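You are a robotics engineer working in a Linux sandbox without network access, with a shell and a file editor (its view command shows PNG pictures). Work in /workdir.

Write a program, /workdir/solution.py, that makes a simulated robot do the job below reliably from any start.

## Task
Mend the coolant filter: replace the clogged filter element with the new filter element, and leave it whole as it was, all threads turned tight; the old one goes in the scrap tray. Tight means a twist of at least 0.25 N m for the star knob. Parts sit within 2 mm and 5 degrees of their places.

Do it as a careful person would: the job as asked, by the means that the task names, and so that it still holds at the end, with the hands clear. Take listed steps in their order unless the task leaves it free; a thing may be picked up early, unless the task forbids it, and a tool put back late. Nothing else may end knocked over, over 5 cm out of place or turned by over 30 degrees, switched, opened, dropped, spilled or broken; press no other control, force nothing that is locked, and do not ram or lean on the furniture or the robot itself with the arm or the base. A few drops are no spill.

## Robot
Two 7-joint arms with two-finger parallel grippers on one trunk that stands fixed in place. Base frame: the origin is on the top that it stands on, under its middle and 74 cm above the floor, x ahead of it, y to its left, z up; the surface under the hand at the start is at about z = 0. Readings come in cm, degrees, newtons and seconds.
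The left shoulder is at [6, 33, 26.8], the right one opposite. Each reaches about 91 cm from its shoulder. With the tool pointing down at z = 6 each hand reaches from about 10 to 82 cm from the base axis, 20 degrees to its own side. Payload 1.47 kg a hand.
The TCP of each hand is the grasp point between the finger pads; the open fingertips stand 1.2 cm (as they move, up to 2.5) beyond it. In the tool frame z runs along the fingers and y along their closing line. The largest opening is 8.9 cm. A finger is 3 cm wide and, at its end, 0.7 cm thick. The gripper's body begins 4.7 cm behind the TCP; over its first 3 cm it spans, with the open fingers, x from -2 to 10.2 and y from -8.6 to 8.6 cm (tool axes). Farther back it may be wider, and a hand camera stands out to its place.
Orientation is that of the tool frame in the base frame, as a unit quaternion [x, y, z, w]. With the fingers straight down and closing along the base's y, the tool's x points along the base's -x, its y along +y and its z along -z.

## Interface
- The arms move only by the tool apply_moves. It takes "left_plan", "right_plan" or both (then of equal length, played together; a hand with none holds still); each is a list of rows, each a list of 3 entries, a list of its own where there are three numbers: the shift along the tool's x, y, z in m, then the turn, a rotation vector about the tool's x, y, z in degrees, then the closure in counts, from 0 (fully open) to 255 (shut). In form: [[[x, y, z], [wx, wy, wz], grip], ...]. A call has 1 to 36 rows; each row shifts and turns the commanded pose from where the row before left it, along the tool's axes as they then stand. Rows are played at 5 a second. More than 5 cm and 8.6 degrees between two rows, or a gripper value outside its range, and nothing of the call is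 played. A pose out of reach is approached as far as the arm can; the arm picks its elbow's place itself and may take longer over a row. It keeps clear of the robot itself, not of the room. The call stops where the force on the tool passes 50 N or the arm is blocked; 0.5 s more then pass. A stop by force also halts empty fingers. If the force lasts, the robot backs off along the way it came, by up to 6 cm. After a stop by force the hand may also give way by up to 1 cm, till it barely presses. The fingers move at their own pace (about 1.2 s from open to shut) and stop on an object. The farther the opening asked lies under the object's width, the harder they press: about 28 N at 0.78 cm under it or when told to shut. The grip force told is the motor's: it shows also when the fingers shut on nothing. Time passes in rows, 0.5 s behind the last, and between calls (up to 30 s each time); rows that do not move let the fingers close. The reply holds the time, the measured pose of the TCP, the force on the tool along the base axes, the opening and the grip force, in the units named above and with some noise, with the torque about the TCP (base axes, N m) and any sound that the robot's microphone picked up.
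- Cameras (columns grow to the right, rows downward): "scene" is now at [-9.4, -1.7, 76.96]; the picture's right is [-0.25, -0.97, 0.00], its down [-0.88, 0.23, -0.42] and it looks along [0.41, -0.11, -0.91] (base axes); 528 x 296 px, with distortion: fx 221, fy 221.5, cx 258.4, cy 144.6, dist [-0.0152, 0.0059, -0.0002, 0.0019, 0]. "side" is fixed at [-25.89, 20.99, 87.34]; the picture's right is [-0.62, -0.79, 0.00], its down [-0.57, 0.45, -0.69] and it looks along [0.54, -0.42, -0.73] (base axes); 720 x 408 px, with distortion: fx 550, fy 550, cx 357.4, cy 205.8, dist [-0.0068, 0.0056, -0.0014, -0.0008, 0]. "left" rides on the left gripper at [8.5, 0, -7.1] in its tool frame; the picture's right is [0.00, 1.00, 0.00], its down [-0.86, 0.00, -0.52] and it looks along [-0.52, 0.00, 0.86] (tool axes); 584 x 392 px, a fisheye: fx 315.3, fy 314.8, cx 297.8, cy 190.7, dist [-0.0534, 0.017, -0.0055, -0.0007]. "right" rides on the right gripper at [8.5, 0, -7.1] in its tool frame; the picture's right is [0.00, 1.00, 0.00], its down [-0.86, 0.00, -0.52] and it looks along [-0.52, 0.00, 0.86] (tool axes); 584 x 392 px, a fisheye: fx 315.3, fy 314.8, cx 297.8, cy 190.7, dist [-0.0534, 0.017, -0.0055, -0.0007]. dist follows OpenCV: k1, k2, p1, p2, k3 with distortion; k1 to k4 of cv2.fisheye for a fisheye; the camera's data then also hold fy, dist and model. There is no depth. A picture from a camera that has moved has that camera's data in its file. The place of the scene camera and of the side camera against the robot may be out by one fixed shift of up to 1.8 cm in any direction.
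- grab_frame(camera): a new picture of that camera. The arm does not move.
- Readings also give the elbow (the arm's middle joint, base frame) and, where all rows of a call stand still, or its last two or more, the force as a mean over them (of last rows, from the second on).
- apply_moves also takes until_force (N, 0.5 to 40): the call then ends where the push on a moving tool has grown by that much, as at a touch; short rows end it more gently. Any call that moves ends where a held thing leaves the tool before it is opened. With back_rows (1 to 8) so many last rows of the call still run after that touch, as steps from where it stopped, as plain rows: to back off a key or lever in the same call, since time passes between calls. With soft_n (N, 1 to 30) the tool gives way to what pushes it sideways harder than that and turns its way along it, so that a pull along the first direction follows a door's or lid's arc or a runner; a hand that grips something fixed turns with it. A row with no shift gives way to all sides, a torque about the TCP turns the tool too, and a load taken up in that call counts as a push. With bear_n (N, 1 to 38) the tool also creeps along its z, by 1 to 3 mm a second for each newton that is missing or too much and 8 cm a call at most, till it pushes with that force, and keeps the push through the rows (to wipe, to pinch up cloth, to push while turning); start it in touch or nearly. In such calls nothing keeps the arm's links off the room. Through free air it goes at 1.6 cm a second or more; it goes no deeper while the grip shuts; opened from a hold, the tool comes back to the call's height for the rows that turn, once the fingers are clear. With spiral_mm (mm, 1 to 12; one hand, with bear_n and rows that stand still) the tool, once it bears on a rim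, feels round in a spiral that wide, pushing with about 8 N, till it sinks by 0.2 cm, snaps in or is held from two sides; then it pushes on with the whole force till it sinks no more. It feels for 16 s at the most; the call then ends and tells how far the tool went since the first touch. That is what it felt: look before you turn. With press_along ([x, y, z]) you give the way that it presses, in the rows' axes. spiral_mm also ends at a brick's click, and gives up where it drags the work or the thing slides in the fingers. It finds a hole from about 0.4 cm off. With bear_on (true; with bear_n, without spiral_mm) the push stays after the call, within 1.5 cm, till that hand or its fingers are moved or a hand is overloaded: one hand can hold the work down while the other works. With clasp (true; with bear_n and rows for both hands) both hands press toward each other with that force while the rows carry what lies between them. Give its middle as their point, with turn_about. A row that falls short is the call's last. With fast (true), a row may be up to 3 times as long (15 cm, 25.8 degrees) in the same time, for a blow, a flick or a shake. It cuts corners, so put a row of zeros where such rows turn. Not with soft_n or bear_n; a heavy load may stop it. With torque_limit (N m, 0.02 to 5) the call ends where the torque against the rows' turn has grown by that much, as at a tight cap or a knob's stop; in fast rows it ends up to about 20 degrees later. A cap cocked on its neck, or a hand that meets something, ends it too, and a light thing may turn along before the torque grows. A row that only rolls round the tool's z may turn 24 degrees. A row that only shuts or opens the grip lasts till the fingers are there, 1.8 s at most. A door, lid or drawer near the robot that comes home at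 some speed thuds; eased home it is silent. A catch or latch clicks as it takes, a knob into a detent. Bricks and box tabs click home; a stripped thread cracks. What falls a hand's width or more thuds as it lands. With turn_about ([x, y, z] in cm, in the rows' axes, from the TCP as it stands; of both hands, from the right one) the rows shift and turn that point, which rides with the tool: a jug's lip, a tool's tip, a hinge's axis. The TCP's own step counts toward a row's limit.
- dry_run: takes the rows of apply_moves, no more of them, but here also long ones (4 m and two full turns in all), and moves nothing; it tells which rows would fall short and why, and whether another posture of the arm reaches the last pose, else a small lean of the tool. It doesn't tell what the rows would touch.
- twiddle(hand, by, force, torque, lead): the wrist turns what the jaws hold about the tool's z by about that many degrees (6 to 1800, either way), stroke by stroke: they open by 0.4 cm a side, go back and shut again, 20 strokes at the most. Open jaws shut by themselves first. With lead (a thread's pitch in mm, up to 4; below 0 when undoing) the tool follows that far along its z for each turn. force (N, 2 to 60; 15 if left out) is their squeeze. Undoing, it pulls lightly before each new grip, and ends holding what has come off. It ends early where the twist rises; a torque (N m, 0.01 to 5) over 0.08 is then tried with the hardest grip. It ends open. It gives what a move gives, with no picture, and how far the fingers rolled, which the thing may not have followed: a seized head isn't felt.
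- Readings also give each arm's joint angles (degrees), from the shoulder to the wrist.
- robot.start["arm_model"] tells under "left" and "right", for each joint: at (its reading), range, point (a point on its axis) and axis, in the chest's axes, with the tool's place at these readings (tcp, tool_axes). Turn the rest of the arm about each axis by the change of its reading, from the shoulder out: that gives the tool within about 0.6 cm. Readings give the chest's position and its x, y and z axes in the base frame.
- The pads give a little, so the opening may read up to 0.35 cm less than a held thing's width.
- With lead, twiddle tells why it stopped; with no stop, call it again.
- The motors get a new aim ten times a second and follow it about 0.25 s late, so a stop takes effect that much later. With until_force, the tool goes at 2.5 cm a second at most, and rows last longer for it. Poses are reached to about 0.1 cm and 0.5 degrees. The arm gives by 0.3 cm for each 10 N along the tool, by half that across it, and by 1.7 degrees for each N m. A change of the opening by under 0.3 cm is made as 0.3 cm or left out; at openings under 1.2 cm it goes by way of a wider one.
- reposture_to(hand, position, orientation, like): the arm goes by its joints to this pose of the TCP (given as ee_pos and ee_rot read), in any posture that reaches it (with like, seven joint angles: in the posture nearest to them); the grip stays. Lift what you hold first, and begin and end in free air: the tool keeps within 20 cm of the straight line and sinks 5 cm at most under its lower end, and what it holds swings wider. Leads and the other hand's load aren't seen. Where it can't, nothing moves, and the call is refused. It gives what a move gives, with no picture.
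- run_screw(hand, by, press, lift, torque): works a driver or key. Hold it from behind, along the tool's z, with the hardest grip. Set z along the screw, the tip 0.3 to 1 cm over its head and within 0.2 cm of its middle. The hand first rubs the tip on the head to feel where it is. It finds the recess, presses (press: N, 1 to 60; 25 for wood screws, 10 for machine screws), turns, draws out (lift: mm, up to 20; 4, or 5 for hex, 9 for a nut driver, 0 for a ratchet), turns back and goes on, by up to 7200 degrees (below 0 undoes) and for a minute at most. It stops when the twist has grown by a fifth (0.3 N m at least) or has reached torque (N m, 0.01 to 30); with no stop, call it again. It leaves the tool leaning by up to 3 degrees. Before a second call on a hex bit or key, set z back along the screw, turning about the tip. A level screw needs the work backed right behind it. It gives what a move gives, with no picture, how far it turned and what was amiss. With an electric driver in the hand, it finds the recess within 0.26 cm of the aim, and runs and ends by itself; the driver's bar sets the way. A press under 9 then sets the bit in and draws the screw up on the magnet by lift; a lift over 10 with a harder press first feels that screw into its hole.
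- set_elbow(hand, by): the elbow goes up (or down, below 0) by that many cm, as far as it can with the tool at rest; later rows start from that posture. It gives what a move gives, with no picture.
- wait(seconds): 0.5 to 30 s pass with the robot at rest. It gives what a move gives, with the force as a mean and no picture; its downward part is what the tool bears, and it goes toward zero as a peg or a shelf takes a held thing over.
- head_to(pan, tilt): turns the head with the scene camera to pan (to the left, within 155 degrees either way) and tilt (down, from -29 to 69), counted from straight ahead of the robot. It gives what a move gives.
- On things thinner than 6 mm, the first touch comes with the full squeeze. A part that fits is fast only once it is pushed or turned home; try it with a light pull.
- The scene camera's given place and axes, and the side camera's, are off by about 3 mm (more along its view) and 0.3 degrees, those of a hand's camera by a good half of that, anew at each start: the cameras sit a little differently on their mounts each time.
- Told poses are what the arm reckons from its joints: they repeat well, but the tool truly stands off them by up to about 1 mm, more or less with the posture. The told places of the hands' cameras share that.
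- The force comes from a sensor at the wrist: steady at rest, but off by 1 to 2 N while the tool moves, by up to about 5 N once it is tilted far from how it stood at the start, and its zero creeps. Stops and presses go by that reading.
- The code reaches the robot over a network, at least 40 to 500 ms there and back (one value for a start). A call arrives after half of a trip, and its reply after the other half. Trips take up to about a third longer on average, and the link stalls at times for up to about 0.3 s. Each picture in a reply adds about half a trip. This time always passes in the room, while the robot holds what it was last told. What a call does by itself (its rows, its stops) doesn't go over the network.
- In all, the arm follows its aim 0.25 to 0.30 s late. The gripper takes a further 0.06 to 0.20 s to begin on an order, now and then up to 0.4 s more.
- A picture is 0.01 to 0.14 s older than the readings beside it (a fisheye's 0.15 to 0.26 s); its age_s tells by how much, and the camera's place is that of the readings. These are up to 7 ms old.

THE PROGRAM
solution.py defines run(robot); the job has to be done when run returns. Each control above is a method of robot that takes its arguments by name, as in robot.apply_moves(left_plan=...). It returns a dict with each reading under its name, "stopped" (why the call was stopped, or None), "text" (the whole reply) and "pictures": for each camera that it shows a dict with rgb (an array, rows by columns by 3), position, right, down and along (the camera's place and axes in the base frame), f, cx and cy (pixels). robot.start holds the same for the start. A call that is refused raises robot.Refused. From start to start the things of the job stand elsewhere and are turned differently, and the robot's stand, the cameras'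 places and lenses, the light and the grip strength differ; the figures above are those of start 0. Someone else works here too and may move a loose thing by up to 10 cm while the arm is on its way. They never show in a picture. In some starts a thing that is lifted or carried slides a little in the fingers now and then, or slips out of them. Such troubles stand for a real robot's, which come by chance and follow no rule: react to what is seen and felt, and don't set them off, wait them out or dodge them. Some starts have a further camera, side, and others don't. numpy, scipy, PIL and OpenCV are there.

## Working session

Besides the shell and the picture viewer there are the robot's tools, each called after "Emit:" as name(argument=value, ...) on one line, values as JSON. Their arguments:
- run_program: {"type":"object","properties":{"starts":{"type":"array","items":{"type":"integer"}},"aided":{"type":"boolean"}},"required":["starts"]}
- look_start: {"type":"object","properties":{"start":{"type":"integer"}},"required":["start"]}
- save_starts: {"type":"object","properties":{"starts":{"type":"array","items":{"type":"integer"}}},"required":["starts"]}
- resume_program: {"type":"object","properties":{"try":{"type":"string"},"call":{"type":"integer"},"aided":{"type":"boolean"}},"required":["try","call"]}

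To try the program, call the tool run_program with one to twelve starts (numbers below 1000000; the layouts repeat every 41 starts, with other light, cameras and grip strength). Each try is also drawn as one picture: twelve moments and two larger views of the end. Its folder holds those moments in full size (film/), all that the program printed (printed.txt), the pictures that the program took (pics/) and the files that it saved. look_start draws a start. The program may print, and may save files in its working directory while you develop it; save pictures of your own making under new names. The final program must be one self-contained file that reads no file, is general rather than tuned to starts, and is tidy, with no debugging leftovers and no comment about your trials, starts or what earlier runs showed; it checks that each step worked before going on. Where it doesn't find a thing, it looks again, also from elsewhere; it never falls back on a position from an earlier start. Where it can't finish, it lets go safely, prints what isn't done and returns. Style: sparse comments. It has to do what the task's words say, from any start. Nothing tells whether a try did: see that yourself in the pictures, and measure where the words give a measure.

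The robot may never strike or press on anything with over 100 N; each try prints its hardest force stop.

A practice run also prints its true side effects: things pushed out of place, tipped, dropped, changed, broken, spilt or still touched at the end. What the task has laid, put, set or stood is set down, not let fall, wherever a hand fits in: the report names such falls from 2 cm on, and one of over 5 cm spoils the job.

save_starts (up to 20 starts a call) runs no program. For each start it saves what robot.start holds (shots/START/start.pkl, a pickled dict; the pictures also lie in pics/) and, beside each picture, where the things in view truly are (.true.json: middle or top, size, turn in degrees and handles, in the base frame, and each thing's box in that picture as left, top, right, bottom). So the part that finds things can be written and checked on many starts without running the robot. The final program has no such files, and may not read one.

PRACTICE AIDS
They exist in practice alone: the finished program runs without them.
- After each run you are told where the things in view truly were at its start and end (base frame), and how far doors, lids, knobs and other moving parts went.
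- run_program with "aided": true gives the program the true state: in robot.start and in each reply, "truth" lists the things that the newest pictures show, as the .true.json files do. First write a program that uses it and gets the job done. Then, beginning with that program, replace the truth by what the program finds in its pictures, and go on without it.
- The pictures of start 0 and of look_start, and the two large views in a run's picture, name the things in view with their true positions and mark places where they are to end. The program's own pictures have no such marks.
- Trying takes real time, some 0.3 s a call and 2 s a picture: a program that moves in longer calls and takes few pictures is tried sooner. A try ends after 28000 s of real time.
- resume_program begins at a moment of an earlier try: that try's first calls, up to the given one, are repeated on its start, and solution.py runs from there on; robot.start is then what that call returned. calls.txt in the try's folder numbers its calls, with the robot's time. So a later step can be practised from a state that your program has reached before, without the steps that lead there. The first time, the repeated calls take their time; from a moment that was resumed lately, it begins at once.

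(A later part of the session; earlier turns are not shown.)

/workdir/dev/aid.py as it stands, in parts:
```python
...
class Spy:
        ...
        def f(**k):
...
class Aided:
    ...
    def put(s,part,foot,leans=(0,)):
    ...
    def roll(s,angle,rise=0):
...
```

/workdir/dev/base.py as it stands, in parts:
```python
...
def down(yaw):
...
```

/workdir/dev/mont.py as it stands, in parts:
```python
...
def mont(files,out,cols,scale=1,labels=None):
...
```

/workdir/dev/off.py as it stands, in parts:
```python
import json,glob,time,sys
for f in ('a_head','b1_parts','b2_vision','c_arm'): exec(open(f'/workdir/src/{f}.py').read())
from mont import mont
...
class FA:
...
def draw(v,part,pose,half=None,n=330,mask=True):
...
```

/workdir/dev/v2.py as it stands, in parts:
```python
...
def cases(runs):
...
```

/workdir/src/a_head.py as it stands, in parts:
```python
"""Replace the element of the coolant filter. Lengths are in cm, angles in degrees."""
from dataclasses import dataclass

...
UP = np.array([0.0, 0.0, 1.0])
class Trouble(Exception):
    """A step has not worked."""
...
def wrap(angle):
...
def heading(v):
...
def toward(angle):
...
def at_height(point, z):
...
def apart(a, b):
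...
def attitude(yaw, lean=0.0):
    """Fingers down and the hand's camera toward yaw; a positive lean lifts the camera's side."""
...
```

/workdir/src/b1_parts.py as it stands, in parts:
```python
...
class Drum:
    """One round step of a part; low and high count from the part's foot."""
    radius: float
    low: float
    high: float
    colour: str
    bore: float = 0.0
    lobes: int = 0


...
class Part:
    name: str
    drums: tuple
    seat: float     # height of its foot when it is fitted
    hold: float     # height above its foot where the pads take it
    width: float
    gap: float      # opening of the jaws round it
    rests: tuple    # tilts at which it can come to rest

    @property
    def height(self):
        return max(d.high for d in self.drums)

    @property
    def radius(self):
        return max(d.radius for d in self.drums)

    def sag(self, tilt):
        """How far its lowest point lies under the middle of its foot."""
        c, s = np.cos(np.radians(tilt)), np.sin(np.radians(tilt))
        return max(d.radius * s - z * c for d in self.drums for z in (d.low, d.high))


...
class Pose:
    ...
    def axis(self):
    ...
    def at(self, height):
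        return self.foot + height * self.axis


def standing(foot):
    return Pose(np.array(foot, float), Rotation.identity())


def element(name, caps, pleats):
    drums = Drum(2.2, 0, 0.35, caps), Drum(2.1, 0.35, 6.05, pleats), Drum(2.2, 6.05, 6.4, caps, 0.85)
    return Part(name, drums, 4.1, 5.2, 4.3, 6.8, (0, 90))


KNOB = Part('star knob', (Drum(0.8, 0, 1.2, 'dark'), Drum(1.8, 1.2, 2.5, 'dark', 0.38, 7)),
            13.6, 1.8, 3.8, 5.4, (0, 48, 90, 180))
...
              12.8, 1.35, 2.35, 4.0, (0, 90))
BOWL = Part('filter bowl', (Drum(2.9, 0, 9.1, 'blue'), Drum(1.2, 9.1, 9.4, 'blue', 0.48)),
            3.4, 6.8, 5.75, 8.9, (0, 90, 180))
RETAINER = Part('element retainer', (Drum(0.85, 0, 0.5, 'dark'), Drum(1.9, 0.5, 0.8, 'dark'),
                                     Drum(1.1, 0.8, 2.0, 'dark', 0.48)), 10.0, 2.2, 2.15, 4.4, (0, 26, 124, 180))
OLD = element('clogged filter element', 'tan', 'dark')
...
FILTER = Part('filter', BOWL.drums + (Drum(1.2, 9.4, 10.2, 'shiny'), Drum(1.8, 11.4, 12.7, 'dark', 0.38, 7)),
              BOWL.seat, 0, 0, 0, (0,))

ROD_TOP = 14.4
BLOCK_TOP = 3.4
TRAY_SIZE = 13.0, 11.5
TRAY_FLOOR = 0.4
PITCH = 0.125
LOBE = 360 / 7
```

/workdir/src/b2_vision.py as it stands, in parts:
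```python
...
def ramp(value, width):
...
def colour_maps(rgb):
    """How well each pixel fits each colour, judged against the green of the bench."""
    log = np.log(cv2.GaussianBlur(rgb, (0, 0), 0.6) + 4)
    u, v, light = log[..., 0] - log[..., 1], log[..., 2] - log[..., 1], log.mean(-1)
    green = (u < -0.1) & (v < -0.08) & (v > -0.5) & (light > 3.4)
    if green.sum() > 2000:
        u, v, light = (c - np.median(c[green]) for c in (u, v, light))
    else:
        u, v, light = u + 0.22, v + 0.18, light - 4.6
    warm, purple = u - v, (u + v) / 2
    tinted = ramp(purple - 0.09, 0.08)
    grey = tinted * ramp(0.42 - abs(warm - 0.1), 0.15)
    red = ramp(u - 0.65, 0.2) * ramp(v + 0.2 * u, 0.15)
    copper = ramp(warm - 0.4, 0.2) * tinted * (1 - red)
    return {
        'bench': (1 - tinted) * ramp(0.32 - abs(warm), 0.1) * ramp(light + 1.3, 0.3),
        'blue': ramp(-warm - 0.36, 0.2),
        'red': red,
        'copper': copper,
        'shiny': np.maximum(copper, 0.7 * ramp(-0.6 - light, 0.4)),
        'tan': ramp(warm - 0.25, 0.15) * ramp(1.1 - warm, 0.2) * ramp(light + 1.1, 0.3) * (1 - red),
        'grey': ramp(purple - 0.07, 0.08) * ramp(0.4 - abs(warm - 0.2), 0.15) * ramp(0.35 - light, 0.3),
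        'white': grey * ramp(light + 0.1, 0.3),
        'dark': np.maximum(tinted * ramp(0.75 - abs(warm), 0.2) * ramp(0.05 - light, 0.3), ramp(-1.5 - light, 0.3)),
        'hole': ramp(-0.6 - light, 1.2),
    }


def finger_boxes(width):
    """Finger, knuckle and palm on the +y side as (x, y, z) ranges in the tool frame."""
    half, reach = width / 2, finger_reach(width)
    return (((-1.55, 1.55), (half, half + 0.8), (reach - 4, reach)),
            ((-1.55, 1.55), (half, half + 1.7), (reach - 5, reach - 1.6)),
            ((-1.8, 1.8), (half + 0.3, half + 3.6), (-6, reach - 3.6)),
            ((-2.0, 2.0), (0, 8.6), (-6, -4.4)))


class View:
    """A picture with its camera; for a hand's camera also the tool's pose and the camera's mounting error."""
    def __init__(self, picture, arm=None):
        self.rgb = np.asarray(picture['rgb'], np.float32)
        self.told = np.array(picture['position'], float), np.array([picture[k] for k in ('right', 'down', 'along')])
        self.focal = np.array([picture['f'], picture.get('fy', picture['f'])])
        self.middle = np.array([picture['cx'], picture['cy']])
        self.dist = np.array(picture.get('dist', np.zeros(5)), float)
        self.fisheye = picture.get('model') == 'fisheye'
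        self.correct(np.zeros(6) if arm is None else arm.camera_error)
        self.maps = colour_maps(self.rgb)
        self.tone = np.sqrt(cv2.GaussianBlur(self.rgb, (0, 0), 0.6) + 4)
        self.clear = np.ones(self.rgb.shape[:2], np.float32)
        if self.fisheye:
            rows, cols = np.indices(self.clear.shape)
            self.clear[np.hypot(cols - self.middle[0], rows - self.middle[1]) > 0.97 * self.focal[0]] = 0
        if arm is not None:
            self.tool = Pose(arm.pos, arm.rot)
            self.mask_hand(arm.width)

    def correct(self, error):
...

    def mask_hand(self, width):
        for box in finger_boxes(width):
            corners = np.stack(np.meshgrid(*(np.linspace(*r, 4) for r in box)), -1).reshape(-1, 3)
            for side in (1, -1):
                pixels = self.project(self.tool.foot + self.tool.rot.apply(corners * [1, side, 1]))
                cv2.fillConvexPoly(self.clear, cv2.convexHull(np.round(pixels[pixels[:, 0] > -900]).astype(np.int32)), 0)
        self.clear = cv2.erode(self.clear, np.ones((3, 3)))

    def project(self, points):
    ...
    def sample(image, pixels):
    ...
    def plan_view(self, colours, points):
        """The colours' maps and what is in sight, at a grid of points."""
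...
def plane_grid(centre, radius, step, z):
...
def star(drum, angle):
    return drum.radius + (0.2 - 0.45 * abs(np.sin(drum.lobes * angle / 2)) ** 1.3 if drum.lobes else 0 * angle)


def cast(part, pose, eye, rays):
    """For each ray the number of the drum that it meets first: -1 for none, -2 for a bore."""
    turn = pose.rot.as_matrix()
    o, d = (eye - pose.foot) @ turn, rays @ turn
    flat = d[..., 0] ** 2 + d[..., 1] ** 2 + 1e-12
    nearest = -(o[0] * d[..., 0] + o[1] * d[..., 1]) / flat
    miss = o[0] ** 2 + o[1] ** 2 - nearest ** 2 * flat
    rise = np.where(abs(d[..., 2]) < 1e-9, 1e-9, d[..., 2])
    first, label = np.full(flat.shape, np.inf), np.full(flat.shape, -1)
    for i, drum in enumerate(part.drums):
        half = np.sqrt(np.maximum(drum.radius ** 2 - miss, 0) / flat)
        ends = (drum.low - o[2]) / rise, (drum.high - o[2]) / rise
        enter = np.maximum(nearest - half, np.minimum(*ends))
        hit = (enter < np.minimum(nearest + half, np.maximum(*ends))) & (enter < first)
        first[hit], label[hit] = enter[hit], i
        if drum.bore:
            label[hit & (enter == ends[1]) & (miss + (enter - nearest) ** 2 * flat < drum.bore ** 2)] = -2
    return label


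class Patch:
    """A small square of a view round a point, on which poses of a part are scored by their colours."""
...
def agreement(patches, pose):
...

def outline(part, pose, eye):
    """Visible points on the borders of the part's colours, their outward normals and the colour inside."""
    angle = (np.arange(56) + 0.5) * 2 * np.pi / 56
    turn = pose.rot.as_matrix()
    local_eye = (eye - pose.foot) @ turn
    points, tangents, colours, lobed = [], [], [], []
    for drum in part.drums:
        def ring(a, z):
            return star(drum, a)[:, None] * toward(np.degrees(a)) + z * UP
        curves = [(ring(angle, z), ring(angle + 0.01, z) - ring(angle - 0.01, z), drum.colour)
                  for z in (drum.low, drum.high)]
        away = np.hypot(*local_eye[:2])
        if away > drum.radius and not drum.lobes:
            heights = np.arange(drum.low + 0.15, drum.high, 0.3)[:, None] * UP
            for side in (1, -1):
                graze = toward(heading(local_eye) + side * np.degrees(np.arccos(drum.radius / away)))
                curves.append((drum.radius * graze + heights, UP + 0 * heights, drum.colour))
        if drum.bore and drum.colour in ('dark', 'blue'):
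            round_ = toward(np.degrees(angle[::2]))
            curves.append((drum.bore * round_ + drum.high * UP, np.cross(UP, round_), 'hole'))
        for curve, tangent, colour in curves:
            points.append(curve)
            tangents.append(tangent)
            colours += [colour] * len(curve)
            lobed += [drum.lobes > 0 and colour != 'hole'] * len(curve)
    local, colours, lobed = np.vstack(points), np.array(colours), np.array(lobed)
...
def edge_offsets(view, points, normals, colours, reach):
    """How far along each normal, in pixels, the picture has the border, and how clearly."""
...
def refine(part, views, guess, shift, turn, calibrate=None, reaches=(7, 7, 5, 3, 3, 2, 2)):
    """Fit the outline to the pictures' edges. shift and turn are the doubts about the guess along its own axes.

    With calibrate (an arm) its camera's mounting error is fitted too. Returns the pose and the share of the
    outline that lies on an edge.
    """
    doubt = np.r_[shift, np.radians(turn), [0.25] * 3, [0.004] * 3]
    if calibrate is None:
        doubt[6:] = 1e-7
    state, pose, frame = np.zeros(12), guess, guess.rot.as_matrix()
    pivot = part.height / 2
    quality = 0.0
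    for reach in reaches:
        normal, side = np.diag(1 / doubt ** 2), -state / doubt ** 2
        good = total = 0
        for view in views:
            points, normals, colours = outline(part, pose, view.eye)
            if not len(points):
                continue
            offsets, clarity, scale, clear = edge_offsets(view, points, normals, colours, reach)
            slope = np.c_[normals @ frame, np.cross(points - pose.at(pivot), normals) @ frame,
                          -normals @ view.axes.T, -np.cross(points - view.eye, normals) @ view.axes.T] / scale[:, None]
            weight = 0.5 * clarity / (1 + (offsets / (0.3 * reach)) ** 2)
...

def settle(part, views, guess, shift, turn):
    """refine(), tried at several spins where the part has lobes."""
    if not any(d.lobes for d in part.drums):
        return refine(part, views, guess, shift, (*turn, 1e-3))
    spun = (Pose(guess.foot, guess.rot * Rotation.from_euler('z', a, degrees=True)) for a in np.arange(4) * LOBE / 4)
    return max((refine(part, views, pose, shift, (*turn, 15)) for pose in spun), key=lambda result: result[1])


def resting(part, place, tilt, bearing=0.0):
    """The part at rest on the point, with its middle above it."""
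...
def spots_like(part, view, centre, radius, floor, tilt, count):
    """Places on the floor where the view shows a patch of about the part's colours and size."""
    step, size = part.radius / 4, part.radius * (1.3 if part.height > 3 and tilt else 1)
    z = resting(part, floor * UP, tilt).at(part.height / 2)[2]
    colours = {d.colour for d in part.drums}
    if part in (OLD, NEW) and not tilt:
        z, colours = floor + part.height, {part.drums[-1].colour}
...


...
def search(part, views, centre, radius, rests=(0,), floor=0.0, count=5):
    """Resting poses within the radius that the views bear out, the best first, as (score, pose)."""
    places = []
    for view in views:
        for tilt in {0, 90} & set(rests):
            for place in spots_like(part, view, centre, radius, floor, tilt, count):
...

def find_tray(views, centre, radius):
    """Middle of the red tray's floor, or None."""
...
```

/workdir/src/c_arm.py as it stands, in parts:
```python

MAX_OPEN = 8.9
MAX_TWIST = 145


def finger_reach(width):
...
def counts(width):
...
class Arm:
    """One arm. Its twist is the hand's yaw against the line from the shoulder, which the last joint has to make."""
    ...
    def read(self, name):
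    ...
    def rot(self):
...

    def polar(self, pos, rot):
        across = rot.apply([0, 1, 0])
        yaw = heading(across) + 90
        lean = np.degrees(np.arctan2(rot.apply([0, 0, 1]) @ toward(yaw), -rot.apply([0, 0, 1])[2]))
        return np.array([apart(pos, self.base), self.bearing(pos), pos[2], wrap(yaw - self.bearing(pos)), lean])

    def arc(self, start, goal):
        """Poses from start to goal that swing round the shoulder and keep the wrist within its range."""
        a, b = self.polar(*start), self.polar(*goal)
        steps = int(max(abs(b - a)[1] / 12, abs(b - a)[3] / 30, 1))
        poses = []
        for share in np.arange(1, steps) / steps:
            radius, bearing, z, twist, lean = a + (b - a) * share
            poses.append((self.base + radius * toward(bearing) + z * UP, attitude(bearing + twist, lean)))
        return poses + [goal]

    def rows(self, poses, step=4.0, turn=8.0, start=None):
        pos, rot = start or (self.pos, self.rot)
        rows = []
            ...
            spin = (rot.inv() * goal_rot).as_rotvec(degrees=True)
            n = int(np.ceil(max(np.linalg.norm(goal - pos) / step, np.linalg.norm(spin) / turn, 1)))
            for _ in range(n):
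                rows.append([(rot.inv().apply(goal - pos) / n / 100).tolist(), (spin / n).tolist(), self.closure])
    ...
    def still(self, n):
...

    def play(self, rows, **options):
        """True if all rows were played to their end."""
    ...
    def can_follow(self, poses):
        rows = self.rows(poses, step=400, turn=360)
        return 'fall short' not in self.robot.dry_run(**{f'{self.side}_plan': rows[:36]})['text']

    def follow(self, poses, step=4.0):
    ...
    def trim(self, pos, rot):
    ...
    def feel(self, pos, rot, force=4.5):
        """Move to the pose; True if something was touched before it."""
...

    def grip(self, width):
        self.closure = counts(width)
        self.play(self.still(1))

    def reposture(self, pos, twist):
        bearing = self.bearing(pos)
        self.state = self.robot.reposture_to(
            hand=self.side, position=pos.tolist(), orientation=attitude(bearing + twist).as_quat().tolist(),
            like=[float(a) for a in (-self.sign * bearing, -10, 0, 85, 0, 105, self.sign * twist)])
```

```bash
cd /workdir; sed -i "s/Drum(1.8, 1.2, 2.5/Drum(1.84, 1.15, 2.5/; s/Drum(1.8, 11.4/Drum(1.84, 11.35/; s/Drum(2.1, 0.35, 6.05, pleats), Drum(2.2, 6.05/Drum(2.13, 0.4, 6.0, pleats), Drum(2.2, 6.0/; s/Drum(2.2, 0, 0.35/Drum(2.2, 0, 0.4/; s/Drum(1.1, 0.8, 2.0/Drum(1.07, 0.8, 2.0/" src/b1_parts.py
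cat > dev/v3.py <<'E'
from v2 import *
C=cases(sys.argv[1:]); rng=np.random.default_rng(0); ims=[]; R={}
for part,v,foot,held,p in C:
    if held:
        g=Pose(foot+rng.normal(0,.12,3)*[1,1,1],v.tool.rot*Rotation.from_euler('xy',[180,rng.normal(0,2)],degrees=True)); po,q=settle(part,[v],g,(.4,.2,.4),(1,6))
        e=np.r_[v.tool.rot.inv().apply(po.at(part.hold)-foot-part.hold*UP),np.degrees(v.tool.rot.inv().apply(po.axis)[:2]),q]
    else:
        po,q=settle(part,[v],standing(foot+np.r_[rng.normal(0,.15,2),0]),(.5,.5,.03),(.01,.01)); e=np.r_[v.tool.rot.inv().apply(po.foot-foot),0,0,q]
    sc=agreement([Patch(v,part,po.at(part.height/2),.8*part.radius+.5)],po)
    k=(part.name[:12],'held' if held else 'rod' if foot[2]>1 else 'bench'); R.setdefault(k,[]).append(np.r_[e,sc])
    if len(R[k])==2 and part in (BOWL,NEW,KNOB,COLLAR) and k[1]!='rod':
        im=draw(v,part,po,n=400,mask=False); X,N,c=outline(part,po,v.eye); o,cl,s,ok=edge_offsets(v,X,N,c,3)
        cc=po.at(part.height/2); px=v.project(cc[None])[0]; h=int(np.hypot(part.radius,part.height/2)*1.35/np.linalg.norm(cc-v.eye)*v.focal[0])+1; kk=400/(2*h)
        for a,b,w in zip(v.project(X),v.project(X+N*(o*s*5)[:,None]),cl*ok):
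            if w>.3: cv2.line(im,tuple(((a-px)*kk+200).astype(int).tolist()),tuple(((b-px)*kk+200).astype(int).tolist()),(0,0,255),1)
        ims.append(im)
for k in sorted(R): a=np.array(R[k]); print(k,len(a),'mean',a.mean(0),'sd',a.std(0)[:5],'min',a.min(0)[5:])
mont(ims,'v/a.png',4,1)
E
python3 dev/v3.py runs/013_start0 runs/013_start2
```

```text
('clogged filt', 'bench') 2 mean [ 0.04 -0.01 -0.01  0.    0.    0.71  0.75] sd [0.01 0.03 0.01 0.   0.  ] min [0.62 0.69]
('clogged filt', 'held') 8 mean [ 0.01  0.02 -0.06 -0.76  0.14  0.76  0.7 ] sd [0.18 0.05 0.09 1.95 0.26] min [0.58 0.58]
('clogged filt', 'rod') 2 mean [ 0.08 -0.01 -0.    0.    0.    0.69  0.7 ] sd [0.03 0.08 0.01 0.   0.  ] min [0.64 0.69]
('element reta', 'bench') 3 mean [-0.01  0.03 -0.01  0.    0.    0.85  0.83] sd [0.01 0.08 0.   0.   0.  ] min [0.85 0.81]
('element reta', 'held') 8 mean [-0.13  0.01  0.06 -0.25 -0.04  0.79  0.67] sd [0.09 0.08 0.09 0.97 0.09] min [0.52 0.56]
('element reta', 'rod') 3 mean [ 0.01  0.02 -0.    0.    0.    0.76  0.7 ] sd [0.02 0.07 0.   0.   0.  ] min [0.71 0.69]
('filter bowl', 'bench') 3 mean [-0.07  0.04 -0.01  0.    0.    0.9   0.79] sd [0.03 0.04 0.01 0.   0.  ] min [0.84 0.73]
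('filter bowl', 'held') 8 mean [ 0.02  0.03 -0.08 -0.16 -0.29  0.76  0.76] sd [0.08 0.07 0.14 0.95 0.22] min [0.61 0.65]
('filter bowl', 'rod') 3 mean [0.02 0.04 0.   0.   0.   0.86 0.78] sd [0.05 0.05 0.01 0.   0.  ] min [0.86 0.69]
('new filter e', 'bench') 9 mean [ 0.03  0.   -0.04  0.    0.    0.7   0.76] sd [0.04 0.05 0.01 0.   0.  ] min [0.54 0.39]
('new filter e', 'held') 10 mean [ 0.94  0.01 -0.1  -0.27 -0.08  0.45  0.48] sd [0.58 0.1  0.19 2.73 0.5 ] min [0.3  0.07]
('new filter e', 'rod') 1 mean [ 0.02  0.06 -0.01  0.    0.    0.77  0.41] sd [0. 0. 0. 0. 0.] min [0.77 0.41]
('sealing coll', 'bench') 3 mean [ 0.08  0.05 -0.01  0.    0.    0.88  0.53] sd [0.01 0.02 0.   0.   0.  ] min [0.64 0.18]
('sealing coll', 'held') 7 mean [-0.08  0.05  0.09  1.96  0.11  0.83  0.52] sd [0.08 0.06 0.09 1.56 0.18] min [0.53 0.1 ]
('sealing coll', 'rod') 2 mean [ 0.09  0.02 -0.01  0.    0.    0.96  0.56] sd [0.02 0.08 0.01 0.   0.  ] min [0.92 0.55]
('star knob', 'bench') 2 mean [ 0.04 -0.   -0.    0.    0.    0.77  0.76] sd [0.01 0.06 0.   0.   0.  ] min [0.75 0.74]
('star knob', 'held') 4 mean [-0.04  0.03  0.01 -0.27 -0.6   0.84  0.67] sd [0.02 0.05 0.02 0.32 1.  ] min [0.79 0.62]
```

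View /workdir/v/a.png

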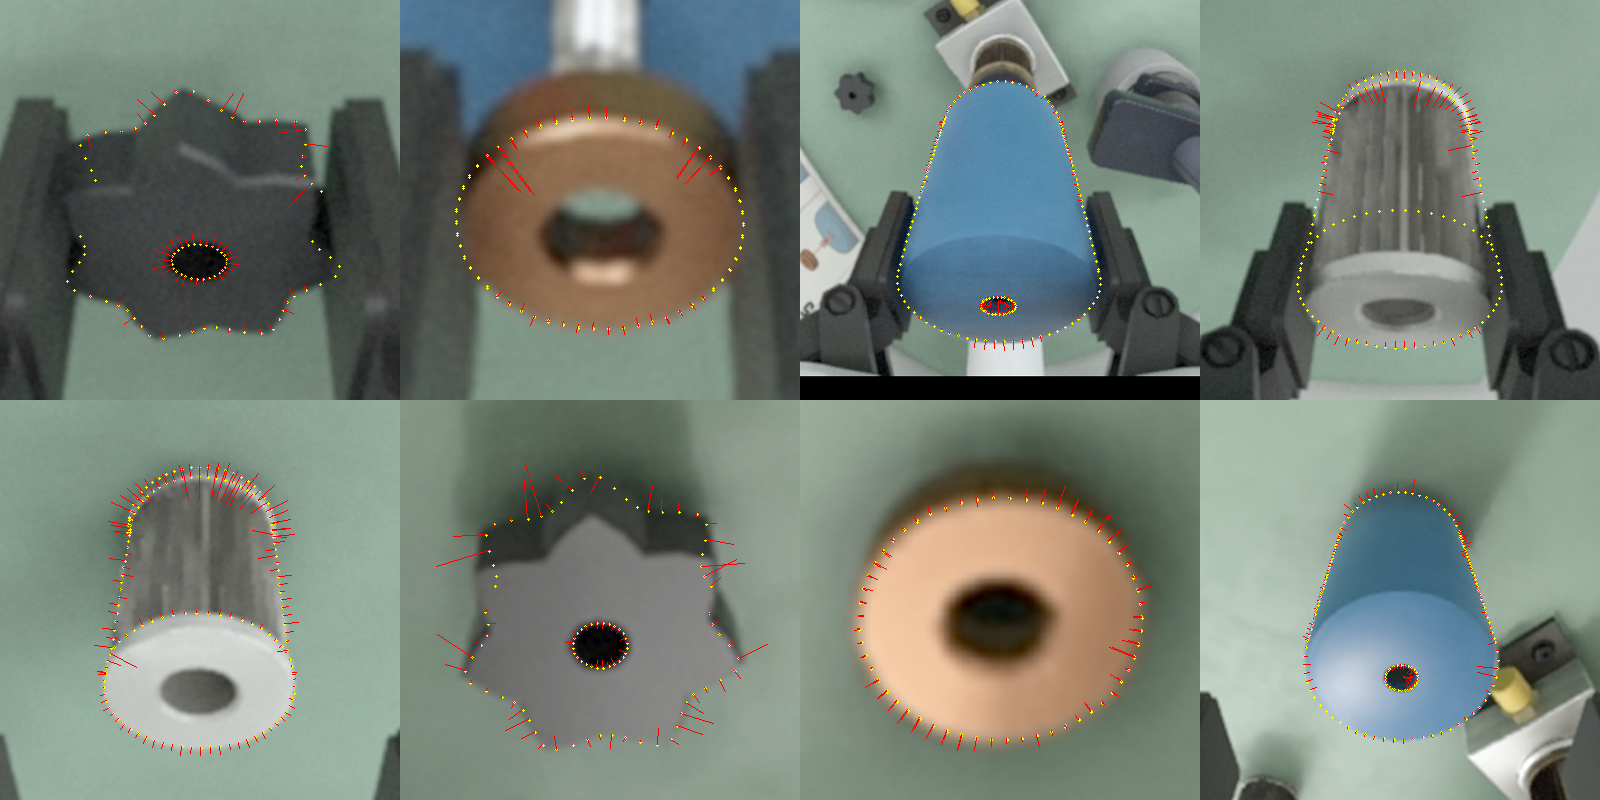

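```bash
cd /workdir; cat > dev/v4.py <<'E'
from v2 import *
def uvl(v,X):
    log=np.log(cv2.GaussianBlur(v.rgb,(0,0),.6)+4); u,w,l=log[...,0]-log[...,1],log[...,2]-log[...,1],log.mean(-1); g=(u<-.1)&(w<-.08)&(w>-.5)&(l>3.4)
    im=np.stack([c-np.median(c[g]) for c in (u,w,l)],-1).astype(np.float32); px=v.project(X[None]); ok=v.sample(v.clear,px)[0]>.9; return v.sample(im,px)[0][ok]
C=cases(sys.argv[1:]); R={}
for part,v,foot,held,p in C:
    r={COLLAR.name:.85,OLD.name:1.5,NEW.name:1.5,KNOB.name:1.1,RETAINER.name:.78,BOWL.name:1.5}[part.name]; z=part.height-(.2 if part is BOWL else 0)
    R.setdefault((part.name[:10],'top',held),[]).append(np.median(uvl(v,foot+z*UP+r*toward(np.arange(0,360,10.))),0))
    if part.height>3: R.setdefault((part.name[:10],'wall',held),[]).append(np.median(uvl(v,foot+3*UP+part.radius*.97*toward(heading(v.eye-foot)+np.arange(-50,50,5.))),0))
for k in sorted(R): a=np.array(R[k]); print(k,len(a),a.min(0),a.max(0))
E
python3 dev/v4.py runs/013_start0 runs/013_start2
```

```text
('clogged fi', 'top', False) 4 [ 0.3  -0.17 -0.2 ] [ 0.35 -0.06  0.03]
('clogged fi', 'top', np.True_) 8 [ 0.28 -0.18 -0.8 ] [ 0.36  0.01 -0.27]
('clogged fi', 'wall', False) 4 [ 0.31 -0.12 -2.35] [ 0.45 -0.05 -1.53]
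('clogged fi', 'wall', np.True_) 8 [ 0.32 -0.19 -2.13] [ 0.41 -0.08 -1.4 ]
('element re', 'top', False) 6 [ 0.2   0.15 -1.21] [ 0.21  0.16 -0.12]
('element re', 'top', np.True_) 8 [ 0.19  0.14 -1.92] [ 0.22  0.17 -0.04]
('filter bow', 'top', False) 6 [-0.35  0.36 -0.24] [-0.05  0.5   0.12]
('filter bow', 'top', np.True_) 8 [-0.22  0.28 -0.69] [0.1  0.49 0.04]
('filter bow', 'wall', False) 6 [-0.5   0.39 -0.95] [-0.26  0.46 -0.18]
('filter bow', 'wall', np.True_) 8 [-0.54  0.42 -0.94] [-0.44  0.5  -0.28]
('new filter', 'top', False) 10 [0.18 0.09 0.32] [0.23 0.13 0.58]
('new filter', 'top', np.True_) 10 [ 0.19  0.08 -0.11] [0.23 0.13 0.38]
('new filter', 'wall', False) 10 [ 0.18 -0.06 -1.16] [ 0.24  0.08 -0.09]
('new filter', 'wall', np.True_) 10 [ 0.19 -0.06 -1.14] [ 0.24  0.08 -0.06]
('sealing co', 'top', False) 5 [ 0.21 -0.32 -0.46] [0.68 0.02 0.64]
('sealing co', 'top', np.True_) 7 [ 0.28 -0.33 -0.79] [0.73 0.05 0.73]
('star knob', 'top', False) 2 [ 0.2   0.16 -0.98] [ 0.21  0.17 -0.24]
('star knob', 'top', np.True_) 4 [ 0.19  0.14 -1.32] [ 0.21  0.17 -0.12]
```

```bash
cd /workdir; python3 - <<'E'
s=open('src/b1_parts.py').read()
a=s.index('def element('); b=s.index('ROD_TOP =')
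s=s[:a]+'''def element(name, caps, pleats):
    drums = Drum(2.2, 0, 0.4, caps, 0.85), Drum(2.13, 0.4, 6.0, pleats), Drum(2.2, 6.0, 6.4, caps, 0.85)
    return Part(name, drums, seat=4.1, hold=5.2, width=4.3, gap=6.8, rests=(0, 90))


KNOB = Part('star knob', (Drum(0.8, 0, 1.15, 'black', 0.38), Drum(1.84, 1.15, 2.5, 'black', 0.38, lobes=7)),
            seat=13.6, hold=1.75, width=3.8, gap=5.4, rests=(0, 49, 90, 180))
COLLAR = Part('sealing collar', (Drum(1.19, 0, 0.78, 'shiny'), Drum(1.2, 0.78, 0.8, 'copper', 0.5)),
              seat=12.8, hold=1.32, width=2.35, gap=4.0, rests=(0, 90))
BOWL = Part('filter bowl', (Drum(2.9, 0, 9.1, 'blue', 2.6), Drum(1.2, 9.1, 9.4, 'blue', 0.48)),
            seat=3.4, hold=6.8, width=5.75, gap=8.9, rests=(0, 90, 180))
RETAINER = Part('element retainer', (Drum(0.85, 0, 0.5, 'black', 0.48), Drum(1.9, 0.5, 0.8, 'black'),
                                     Drum(1.07, 0.8, 2.0, 'black', 0.48)),
                seat=10.0, hold=2.2, width=2.15, gap=4.4, rests=(0, 26, 124, 180))
OLD = element('clogged filter element', 'tan', 'brown')
NEW = element('new filter element', 'white', 'grey')
FILTER = Part('filter', (Drum(2.9, 0, 9.1, 'blue'), Drum(1.2, 9.1, 10.2, 'shiny'),
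                         Drum(1.84, 11.35, 12.7, 'black', 0.38, lobes=7)),
              seat=BOWL.seat, hold=0, width=0, gap=0, rests=(0,))

'''+s[b:]
s=s.replace('''    """One round step of a part; low and high count from the part's foot."""''','''    """One round step of a part; low and high count from the part's foot, a bore shows in an end face."""''')
s=s.replace("# height above its foot where the pads take it","# height above its foot of the pads' middle")
s=s.replace('''    def sag(self''','''    @property
    def tall(self):
        return self.height > 4

    def sag(self''')
s=s.replace('''        return self.foot + height * self.axis
''','''        return self.foot + height * self.axis

    def __mul__(self, other):
        return Pose(self.foot + self.rot.apply(other.foot), self.rot * other.rot)

    def inv(self):
        return Pose(-self.rot.inv().apply(self.foot), self.rot.inv())
''')
s=s.replace("PITCH =","PAD = 1.3       # from the TCP to the pads' middle\nPITCH =")
open('src/b1_parts.py','w').write(s)

s=open('src/b2_vision.py').read()
a=s.index('    warm, purple ='); b=s.index('def finger_boxes')
s=s[:a]+'''    warm, ungreen = u - v, ramp(u + 0.35 * v - 0.125, 0.08)
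    red = ramp(u - 0.65, 0.2) * ramp(v + 0.2 * u, 0.15)
    copper = np.maximum(ramp(warm - 0.42, 0.2), ramp(light - 0.4, 0.2) * ramp(warm - 0.14, 0.08)) * ungreen * (1 - red)
    return {
        'bench': (1 - ungreen) * ramp(0.32 - abs(warm), 0.1) * ramp(light + 1.4, 0.3),
        'blue': ramp(-warm - 0.3, 0.2),
        'red': red,
        'copper': copper,
        'shiny': np.maximum(copper, 0.7 * ramp(-0.6 - light, 0.4)),
        'tan': ungreen * ramp(warm - 0.2, 0.12) * ramp(0.85 - warm, 0.2) * ramp(light + 1.2, 0.3),
        'brown': ungreen * ramp(warm - 0.15, 0.15) * ramp(-0.8 - light, 0.4) * (1 - red),
        'white': ungreen * ramp(0.28 - abs(warm - 0.07), 0.12) * ramp(light + 0.15, 0.4),
        'grey': ungreen * ramp(0.3 - abs(warm - 0.2), 0.15) * ramp(0.2 - light, 0.3) * ramp(light + 1.9, 0.4),
        'black': ungreen * ramp(0.22 - abs(warm - 0.05), 0.12) * ramp(0.15 - light, 0.3),
        'hole': ramp(-0.6 - light, 1.2),
    }


'''+s[b:]
s=s.replace('''    return drum.radius + (0.2 - 0.45 * abs(np.sin(drum.lobes * angle / 2)) ** 1.3 if drum.lobes else 0 * angle)''',
'''    """The drum's radius at these angles, in radians."""
    inward = abs((drum.lobes * angle / np.pi + 1) % 2 - 1)
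    return drum.radius + bool(drum.lobes) * (0.18 - 0.36 * inward)''')
s=s.replace('''            label[hit & (enter == ends[1]) & (miss + (enter - nearest) ** 2 * flat < drum.bore ** 2)] = -2''',
'''            on_end = hit & (enter == ends[i > 0])
            label[on_end & (miss + (enter - nearest) ** 2 * flat < drum.bore ** 2)] = -2''')
s=s.replace("if drum.bore and drum.colour in ('dark', 'blue'):","if drum.bore and drum.low > 0 and drum.colour in ('black', 'blue'):")
s=s.replace("""    state, pose, frame = np.zeros(12), guess, guess.rot.as_matrix()
""","""    state, pose, frame = np.zeros(12), guess, guess.rot.as_matrix()
    if calibrate is None:
        doubt[6:] = 1e-7
    else:
        state[6:] = calibrate.camera_error
""").replace("""    if calibrate is None:
        doubt[6:] = 1e-7
    state, pose""","    state, pose")
s=s.replace("def settle(part, views, guess, shift, turn):","def settle(part, views, guess, shift, turn, **options):").replace("(*turn, 1e-3))","(*turn, 1e-3), **options)").replace("(*turn, 15)) for pose in spun), key=lambda result: result[1])","(*turn, 15), **options) for pose in spun), key=lambda r: r[1])")
s=s.replace("part.height > 3 and tilt","part.tall and tilt")
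s=s.replace("""    def mask_hand(self, width):
        for box in finger_boxes(width):
            corners = np.stack(np.meshgrid(*(np.linspace(*r, 4) for r in box)), -1).reshape(-1, 3)
            for side in (1, -1):
                pixels = self.project(self.tool.foot + self.tool.rot.apply(corners * [1, side, 1]))
                cv2.fillConvexPoly(self.clear, cv2.convexHull(np.round(pixels[pixels[:, 0] > -900]).astype(np.int32)), 0)
        self.clear = cv2.erode(self.clear, np.ones((3, 3)))
""","""    def hide(self, points):
        \"\"\"Count what lies behind the hull of these points of the tool frame as out of sight.\"\"\"
        pixels = self.project(self.tool.foot + self.tool.rot.apply(points))
        hull = cv2.convexHull(np.round(pixels[pixels[:, 0] > -900]).astype(np.int32))
        cv2.fillConvexPoly(self.clear, hull, 0)
        cv2.polylines(self.clear, [hull], True, 0, 2)
""").replace("            self.mask_hand(arm.width)\n","""            for box in finger_boxes(arm.width):
                corners = np.stack(np.meshgrid(*(np.linspace(*r, 4) for r in box)), -1).reshape(-1, 3)
                self.hide(corners)
                self.hide(corners * [1, -1, 1])
""")
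s=s.replace("def outline(part","""def likeness(part, views, pose):
    return agreement([Patch(v, part, pose.at(part.height / 2), 0.8 * part.radius + 0.5) for v in views], pose)


def hull_points(part, pose, margin=0.0):
    ring = toward(np.arange(0, 360, 30))
    local = [(d.radius + margin) * ring + z * UP for d in part.drums for z in (d.low, d.high)]
    return pose.foot + pose.rot.apply(np.vstack(local))


def outline(part""")
s=s.replace("    places = []\n    for view in views:\n        for tilt in {0, 90} & set(rests):","    places = []\n    for view in views:\n        for tilt in (0, 90) if part.tall and len(rests) > 1 else rests[:1]:")
open('src/b2_vision.py','w').write(s)

s=open('src/c_arm.py').read()
s=s.replace("\nMAX_OPEN = 8.9\nMAX_TWIST = 145\n","\n# ---------------------------------------------------------------- moving\n\nMAX_OPEN = 8.9\n")
s=s.replace("def rows(self, poses, step=4.0, turn=8.0, start=None):\n        pos, rot = start or (self.pos, self.rot)","def rows(self, poses, step=4.0, turn=8.0):\n        pos, rot = self.pos, self.rot")
s=s.replace('''    def polar(self, pos, rot):
        across = rot.apply([0, 1, 0])
        yaw = heading(across) + 90
        lean = np.degrees(np.arctan2(rot.apply([0, 0, 1]) @ toward(yaw), -rot.apply([0, 0, 1])[2]))
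''','''    @property
    def twist(self):
        return self.polar(self.pos, self.rot)[3]

    def polar(self, pos, rot):
        yaw, fingers = heading(rot.apply([0, 1, 0])) + 90, rot.apply(UP)
        lean = np.degrees(np.arctan2(fingers @ toward(yaw), -fingers[2]))
''')
s=s.replace('''    def arc(self, start, goal):
        """Poses from start to goal that swing round the shoulder and keep the wrist within its range."""
        a, b = self.polar(*start), self.polar(*goal)
''','''    def route(self, pos, rot, height):
        """Poses that go up, swing round the shoulder within the wrist's range, and come down."""
        up, over = (at_height(p, max(p[2], height)) for p in (self.pos, pos))
        a, b = self.polar(up, self.rot), self.polar(over, rot)
''').replace("        poses = []\n        for share","        poses = [(up, self.rot)]\n        for share").replace("        return poses + [goal]","        return poses + [(over, rot), (pos, rot)]")
s=s.replace("turn, 1)))\n","turn) - 0.02))\n")
s=s.replace('''    def play(self''','''    def roll(self, angle, step=23.5, follow_thread=True):
        """Rows that turn the hand about the fingers; a positive angle drives a right-hand thread in."""
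        n = int(np.ceil(abs(angle) / step))
        return [[[0, 0, follow_thread * PITCH * angle / 360 / n / 100], [0, 0, angle / n], self.closure]] * n

    def play(self''')
s=s.replace("        return 'fall short' not in","        return not rows or 'fall short' not in")
s=s.replace("        self.play(self.still(1))\n","        self.play(self.still(1))\n\n    def raise_elbow(self):\n        if abs(self.read('joint angles')[2]) > 30:\n            self.state = self.robot.set_elbow(hand=self.side, by=20)\n")
s=s.replace("        bearing = self.bearing(pos)\n        self.state = self.robot.reposture_to(","        self.follow([(at_height(self.pos, max(self.pos[2], 38)), self.rot)])\n        bearing = self.bearing(pos)\n        self.state = self.robot.reposture_to(")
s=s.replace("self.sign * twist)])\n","self.sign * twist)])\n        self.raise_elbow()\n")
s=s.replace("    def grip(self, width):\n        self.closure = counts(width)\n        self.play(self.still(1))","    def grip(self, width):\n        if self.closure != counts(width):\n            self.closure = counts(width)\n            self.play(self.still(1))")
open('src/c_arm.py','w').write(s)
E
cat > src/d_job.py <<'E'

def hand_points(width):
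    """Points on the underside of the hand, in the tool frame."""
    half = width / 2
    points = [(x, side * y, z) for side in (1, -1) for x in (-1.5, 0, 1.5)
              for y, z in ((half + 0.6, finger_reach(width)), (half + 1.7, 0.3), (half + 3.6, -2))]
    points += [(x, y, -4.7) for x in np.linspace(-2, 10.2, 7) for y in np.linspace(-8.6, 8.6, 9)]
    points += [(x, y, z) for x in np.linspace(-4.5, 10.5, 7) for y in (-5, -2.5, 0, 2.5, 5) for z in (-9, -15)]
    return np.array(points)


def slant(axis):
    """Angle of an axis in the tool frame, from straight up the fingers toward the camera."""
    return np.degrees(np.arctan2(axis[0], -axis[2]))


# ---------------------------------------------------------------- the job

LEAN_RANGE = -30, 60
TWISTS = range(-135, 136, 15)
STROKE = 5 * LOBE
SNUG, TIGHT = 0.2, 0.4      # N m


class Missing(Exception):
    """A thing is nowhere to be seen."""


@dataclass
class Move:
    """A pose to work at, the pose to come to it from, and how bad a choice it is."""
    cost: float
    pos: np.ndarray
    rot: Rotation
    hover: np.ndarray
    gap: float
    width: float = 0.0


@dataclass
class Load:
    part: Part
    width: float
    pose: Pose              # in the tool frame, as it is believed to be
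    taken: Pose             # in the tool frame, as it was taken
    seen: Pose              # in the tool frame, as the camera then showed it
    sure: bool = True


class Job:
    def __init__(self, robot):
        self.robot = robot
        self.arms = [Arm(robot, side) for side in ('left', 'right')]
        self.arm = self.axis = self.tray = self.load = None
        self.where, self.unsure, self.spoilt_spots = {}, set(), []
        self.cells = plane_grid((25, 0), 100, 1.0, 0)
        self.bare = np.zeros(self.cells.shape[:2], bool)

    # ---- what stands where

    def look(self):
        side = self.arm.side
        view = View(self.robot.grab_frame(camera=side)['pictures'][side], self.arm)
        near = np.linalg.norm(self.cells - view.eye, axis=-1) < 2.2 * view.eye[2]
        self.bare |= near & (view.plan_view(['bench'], self.cells)[0] > 0.7)
        return view

    def look_past_load(self, view=None):
        view = view or self.look()
        if self.load:
            view.hide(hull_points(self.load.part, self.load.pose, 0.3))
        return view

    def is_on_rod(self, pose):
        return apart(pose.foot, self.axis) < 1 and pose.tilt < 10

    def posts(self, but=None):
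        """The known things as upright cylinders: middle, radius, top."""
        posts = [(np.zeros(3), 5.0, 80)] + [(arm.base, 7.0, 35) for arm in self.arms]
        if self.axis is not None:
            posts += [(self.axis, 0.6, ROD_TOP), (self.axis, 4.3, BLOCK_TOP)]
        for part, pose in self.where.items():
            if part is not but and not (self.load and self.load.part is part):
                hull, middle = hull_points(part, pose), pose.at(part.height / 2)
                posts.append((middle, np.linalg.norm((hull - middle)[:, :2], axis=1).max(), hull[:, 2].max()))
        return posts

    def clash(self, move, posts):
        """How badly the hand would meet things, counting whatever is not bare bench as a doubt."""
        points = move.pos + move.rot.apply(hand_points(move.gap))
        cost = 20 * np.maximum(-points[:, 2], 0).sum()
        for middle, radius, top in posts:
            inside = radius + 1 - np.linalg.norm((points - middle)[:, :2], axis=1)
            cost += np.maximum(np.minimum(inside, top + 0.6 - points[:, 2]), 0).sum()
        i, j = np.clip(np.round(points - self.cells[0, 0]).astype(int), 0, len(self.bare) - 1).T[:2]
        return cost + (~self.bare[i, j] * np.interp(points[:, 2], [3, 5, 12], [0.4, 0.03, 0.005])).sum()

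    def travel_height(self):
        hang = 2.6
        if self.load:
            hull = hull_points(self.load.part, self.load.pose)
            askew = abs(slant(self.load.pose.axis)) > 10
            hang = max(hang, np.linalg.norm(hull, axis=1).max() if askew else hull[:, 2].max())
        return max([top for _, _, top in self.posts() if top < 30] + [ROD_TOP]) + 1.0 + hang

    def choose(self, moves, but=None, tries=40):
        """The best of the moves that the arm can make, or None."""
        posts = self.posts(but)
        for move in moves:
            move.cost += self.clash(move, posts)
        failed = []
        for move in sorted(moves, key=lambda m: m.cost):
            if len(failed) == tries or move.cost > 60:
                break
            if any(np.linalg.norm(move.pos - m.pos) < 1 and (move.rot * m.rot.inv()).magnitude() < 0.3 for m in failed) \
                    and len(failed) > 5:
                continue
            if self.arm.can_follow(self.arm.route(move.hover, move.rot, self.travel_height()) + [(move.pos, move.rot)]):
                return move
            failed.append(move)
        return None

    def travel(self, pos, rot):
        nearby = apart(pos, self.arm.pos) < 1.5 and (rot * self.arm.rot.inv()).magnitude() < 0.1
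        self.arm.follow([(pos, rot)] if nearby else self.arm.route(pos, rot, self.travel_height()))

    def survey(self, centre, height, twists=(-120, 0, 120)):
        """Views all round from above a place, or from as near it as the arm works well."""
        arm, views = self.arm, []
        bearing = arm.bearing(centre)
        if apart(centre, self.axis) > 1:
            centre = arm.base + np.clip(apart(centre, arm.base), min(apart(self.axis, arm.base), 38), 60) * toward(bearing)
        for twist in sorted(twists, key=lambda t: t * -np.sign(arm.twist + 0.01)):
            route = arm.route(at_height(centre, height), attitude(bearing + twist), self.travel_height())
            if arm.can_follow(route):
                arm.follow(route)
                views.append(self.look_past_load())
        return views

    def lookouts(self, first):
        ring = [self.axis + 18 * toward(self.arm.bearing(self.axis) + a) for a in (90, -90, 0, 180)]
        return [first] + [p for p in [self.axis] + ring if apart(p, first) > 8]

    # ---- finding the filter

    def choose_arm(self, place):
        arm = min(self.arms, key=lambda a: abs(apart(place, a.base) - 44) - (a.side == 'left'))
        if arm is not self.arm:
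            idle = next(a for a in self.arms if a is not arm)
            idle.reposture(idle.base + 40 * toward(135 * idle.sign) + 40 * UP, 0)
            arm.reposture(at_height(place, 36), 120 * np.sign(arm.twist + 0.01))
            self.arm = arm

    def filter_guesses(self):
        arms = {arm.side: arm for arm in self.arms}
        views = [View(picture, arms.get(name)) for name, picture in self.robot.start['pictures'].items()]
        for place in (None, (30, -5), (30, 35), (30, -40)):
            if place:
                self.axis = at_height(place, 0)
                self.choose_arm(self.axis)
                views = self.survey(self.axis, 38)
                self.robot.head_to(pan=float(heading(self.axis)), tilt=60)
                views.append(View(self.robot.grab_frame(camera='scene')['pictures']['scene']))
            found = search(FILTER, views, np.array([30.0, 0, 0]), 75, floor=FILTER.seat, count=8)
            yield from (pose for score, pose in found[:2] if score > 0.2)

    def find_filter(self):
        """Find the rod, and with the same views the error of the hand's camera."""
        for guess in self.filter_guesses():
            if not any(22 < apart(guess.foot, arm.base) < 66 for arm in self.arms):
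                continue
            self.axis = at_height(guess.foot, 0)
            self.choose_arm(self.axis)
            views = self.survey(self.axis, 34)
            found = search(FILTER, views, self.axis, 10, floor=FILTER.seat)
            if not found or found[0][0] < 0.45:
                continue
            pose = found[0][1]
            self.axis = at_height(pose.foot, 0)
            close = views + self.survey(self.axis, 22)
            for reaches in ((10, 8, 6, 4), (3, 3, 2, 2)):
                pose, quality = settle(FILTER, close, pose, (1, 1, 0.01), (0.01, 0.01), calibrate=self.arm, reaches=reaches)
            pose, quality = refine(FILTER, close, pose, (1, 1, 0.01), (0.01, 0.01, 15), self.arm, (3, 2, 2))
            if quality > 0.45:
                self.axis = at_height(pose.foot, 0)
                self.where = {p: standing(at_height(self.axis, p.seat)) for p in (OLD, RETAINER, BOWL, COLLAR, KNOB)}
                return views
            self.arm.camera_error = np.zeros(6)
        raise Missing('the filter')

    # ---- finding the loose things

    def seek_tray(self, views):
        for centre in self.lookouts(self.axis if self.tray is None else self.tray):
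            self.tray = find_tray(views, self.axis, 55) if views else None
            if self.tray is not None:
                return
            views = self.survey(centre, 32)
        raise Missing('the scrap tray')

    def floors(self, place):
        floors = [0.0]
        if apart(place, self.axis) < 8 or self.tray is not None and apart(place, self.tray) < 8:
            floors.append(TRAY_FLOOR)
        return floors + [BLOCK_TOP] * int(apart(place, self.axis) < 5.5)

    def candidates(self, part, views, centre, radius):
        found = []
        for floor in {0.0, *self.floors(centre), *[BLOCK_TOP] * int(apart(centre, self.axis) < radius)}:
            middle, extent = (self.axis, 5.5) if floor == BLOCK_TOP and radius > 6 else (centre, radius)
            found += [f for f in search(part, views, middle, extent, part.rests, floor)
                      if floor in self.floors(f[1].at(part.height / 2))]
        others = [(pose.at(p.height / 2), p.radius) for p, pose in self.where.items()
                  if p is not part and p not in self.unsure and not self.is_on_rod(pose)]
        others.append((self.axis, 2.2))
        return sorted((f for f in found if f[0] > 0.25 and
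                       all(apart(f[1].at(part.height / 2), middle) > r for middle, r in others)), key=lambda f: -f[0])

    def on_rod(self, part, views):
        """The part's pose if it is on the rod, at whatever height."""
        poses = [standing(at_height(self.axis, z)) for z in np.arange(part.seat, min(part.seat + 4.5, ROD_TOP + 0.2), 0.25)]
        score, pose = max(((likeness(part, views, p), p) for p in poses), key=lambda f: f[0])
        pose, quality = settle(part, views, pose, (0.04, 0.04, 0.4), (0.01, 0.01))
        return standing(at_height(self.axis, pose.foot[2])) if score > 0.4 and quality > 0.4 else None

    @staticmethod
    def measure(part, views, guess):
        level = abs(guess.tilt - 90) > 80
        doubts = ((0.5, 0.5, 0.02), (0.01, 0.01)) if level else ((0.25, 0.25, 0.25), (5, 5))
        pose, quality = settle(part, views, guess, *doubts)
        score = likeness(part, views, pose)
        return (score + 0.5 * quality if score > 0.4 and quality > 0.35 else 0), pose

    def inspect(self, part, place):
        """Look at a place closely from three sides; the part's pose if it is there."""
        views, yaws = [], []
        for _ in range(3):
            moves = []
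            for twist in TWISTS[::2]:
                yaw = self.arm.bearing(place) + twist
                if all(abs(wrap(yaw - other)) > 75 for other in yaws):
                    for away in (-5, 1, 7, 13):
                        pos = at_height(place + away * toward(yaw), max(self.travel_height(), 20) if part.tall or
                                        apart(place, self.axis) < 16 else 14)
                        cost = abs(away - 0.7 * part.height) / 3 + abs(twist - self.arm.twist) / 200 - abs(twist) / 150
                        moves.append(Move(cost, pos, attitude(yaw), pos, self.arm.width))
            move = self.choose(moves, tries=15)
            if move:
                self.travel(move.pos, move.rot)
                views.append(self.look())
                yaws.append(heading(move.rot.apply([1, 0, 0])))
        if not views:
            return None
        fits = [self.measure(part, views, pose) for _, pose in self.candidates(part, views, place, 5)[:5]]
        score, pose = max(fits, key=lambda f: f[0], default=(0, None))
        return pose if score else None

    def seek(self, part):
        """Look for a part, first where it was last, then all over the bench."""
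        self.arm.grip(MAX_OPEN)
        last = self.where[part].at(part.height / 2) if part in self.where else self.axis
        tried = []
        for centre in self.lookouts(last):
            views = self.survey(centre, 26 if centre is last else 32)
            pose = self.on_rod(part, views) if views and centre is last and apart(last, self.axis) < 4 else None
            for _, guess in self.candidates(part, views, centre, 45):
                place = guess.at(part.height / 2)
                if pose is None and all(apart(place, p) > 3 for p in tried) and len(tried) < 12:
                    tried.append(place)
                    pose = self.inspect(part, place)
            if pose:
                self.where[part] = pose
                self.unsure.discard(part)
                return
        raise Missing(f'the {part.name}')

    def confirm(self, part):
        """Measure the part from where the hand is; False if it is not as and about where it should be."""
        views, known = [self.look()], self.where[part]
        if self.is_on_rod(known):
            pose = self.on_rod(part, views)
        else:
            if abs(known.tilt - 90) > 80:
                floor = known.foot[2] - part.sag(known.tilt)
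                found = search(part, views, known.foot, 3, (180 * round(known.tilt / 180),), floor)
                known = found[0][1] if found else known
            score, pose = self.measure(part, views, known)
            pose = pose if score else None
        if pose is None:
            self.unsure.add(part)
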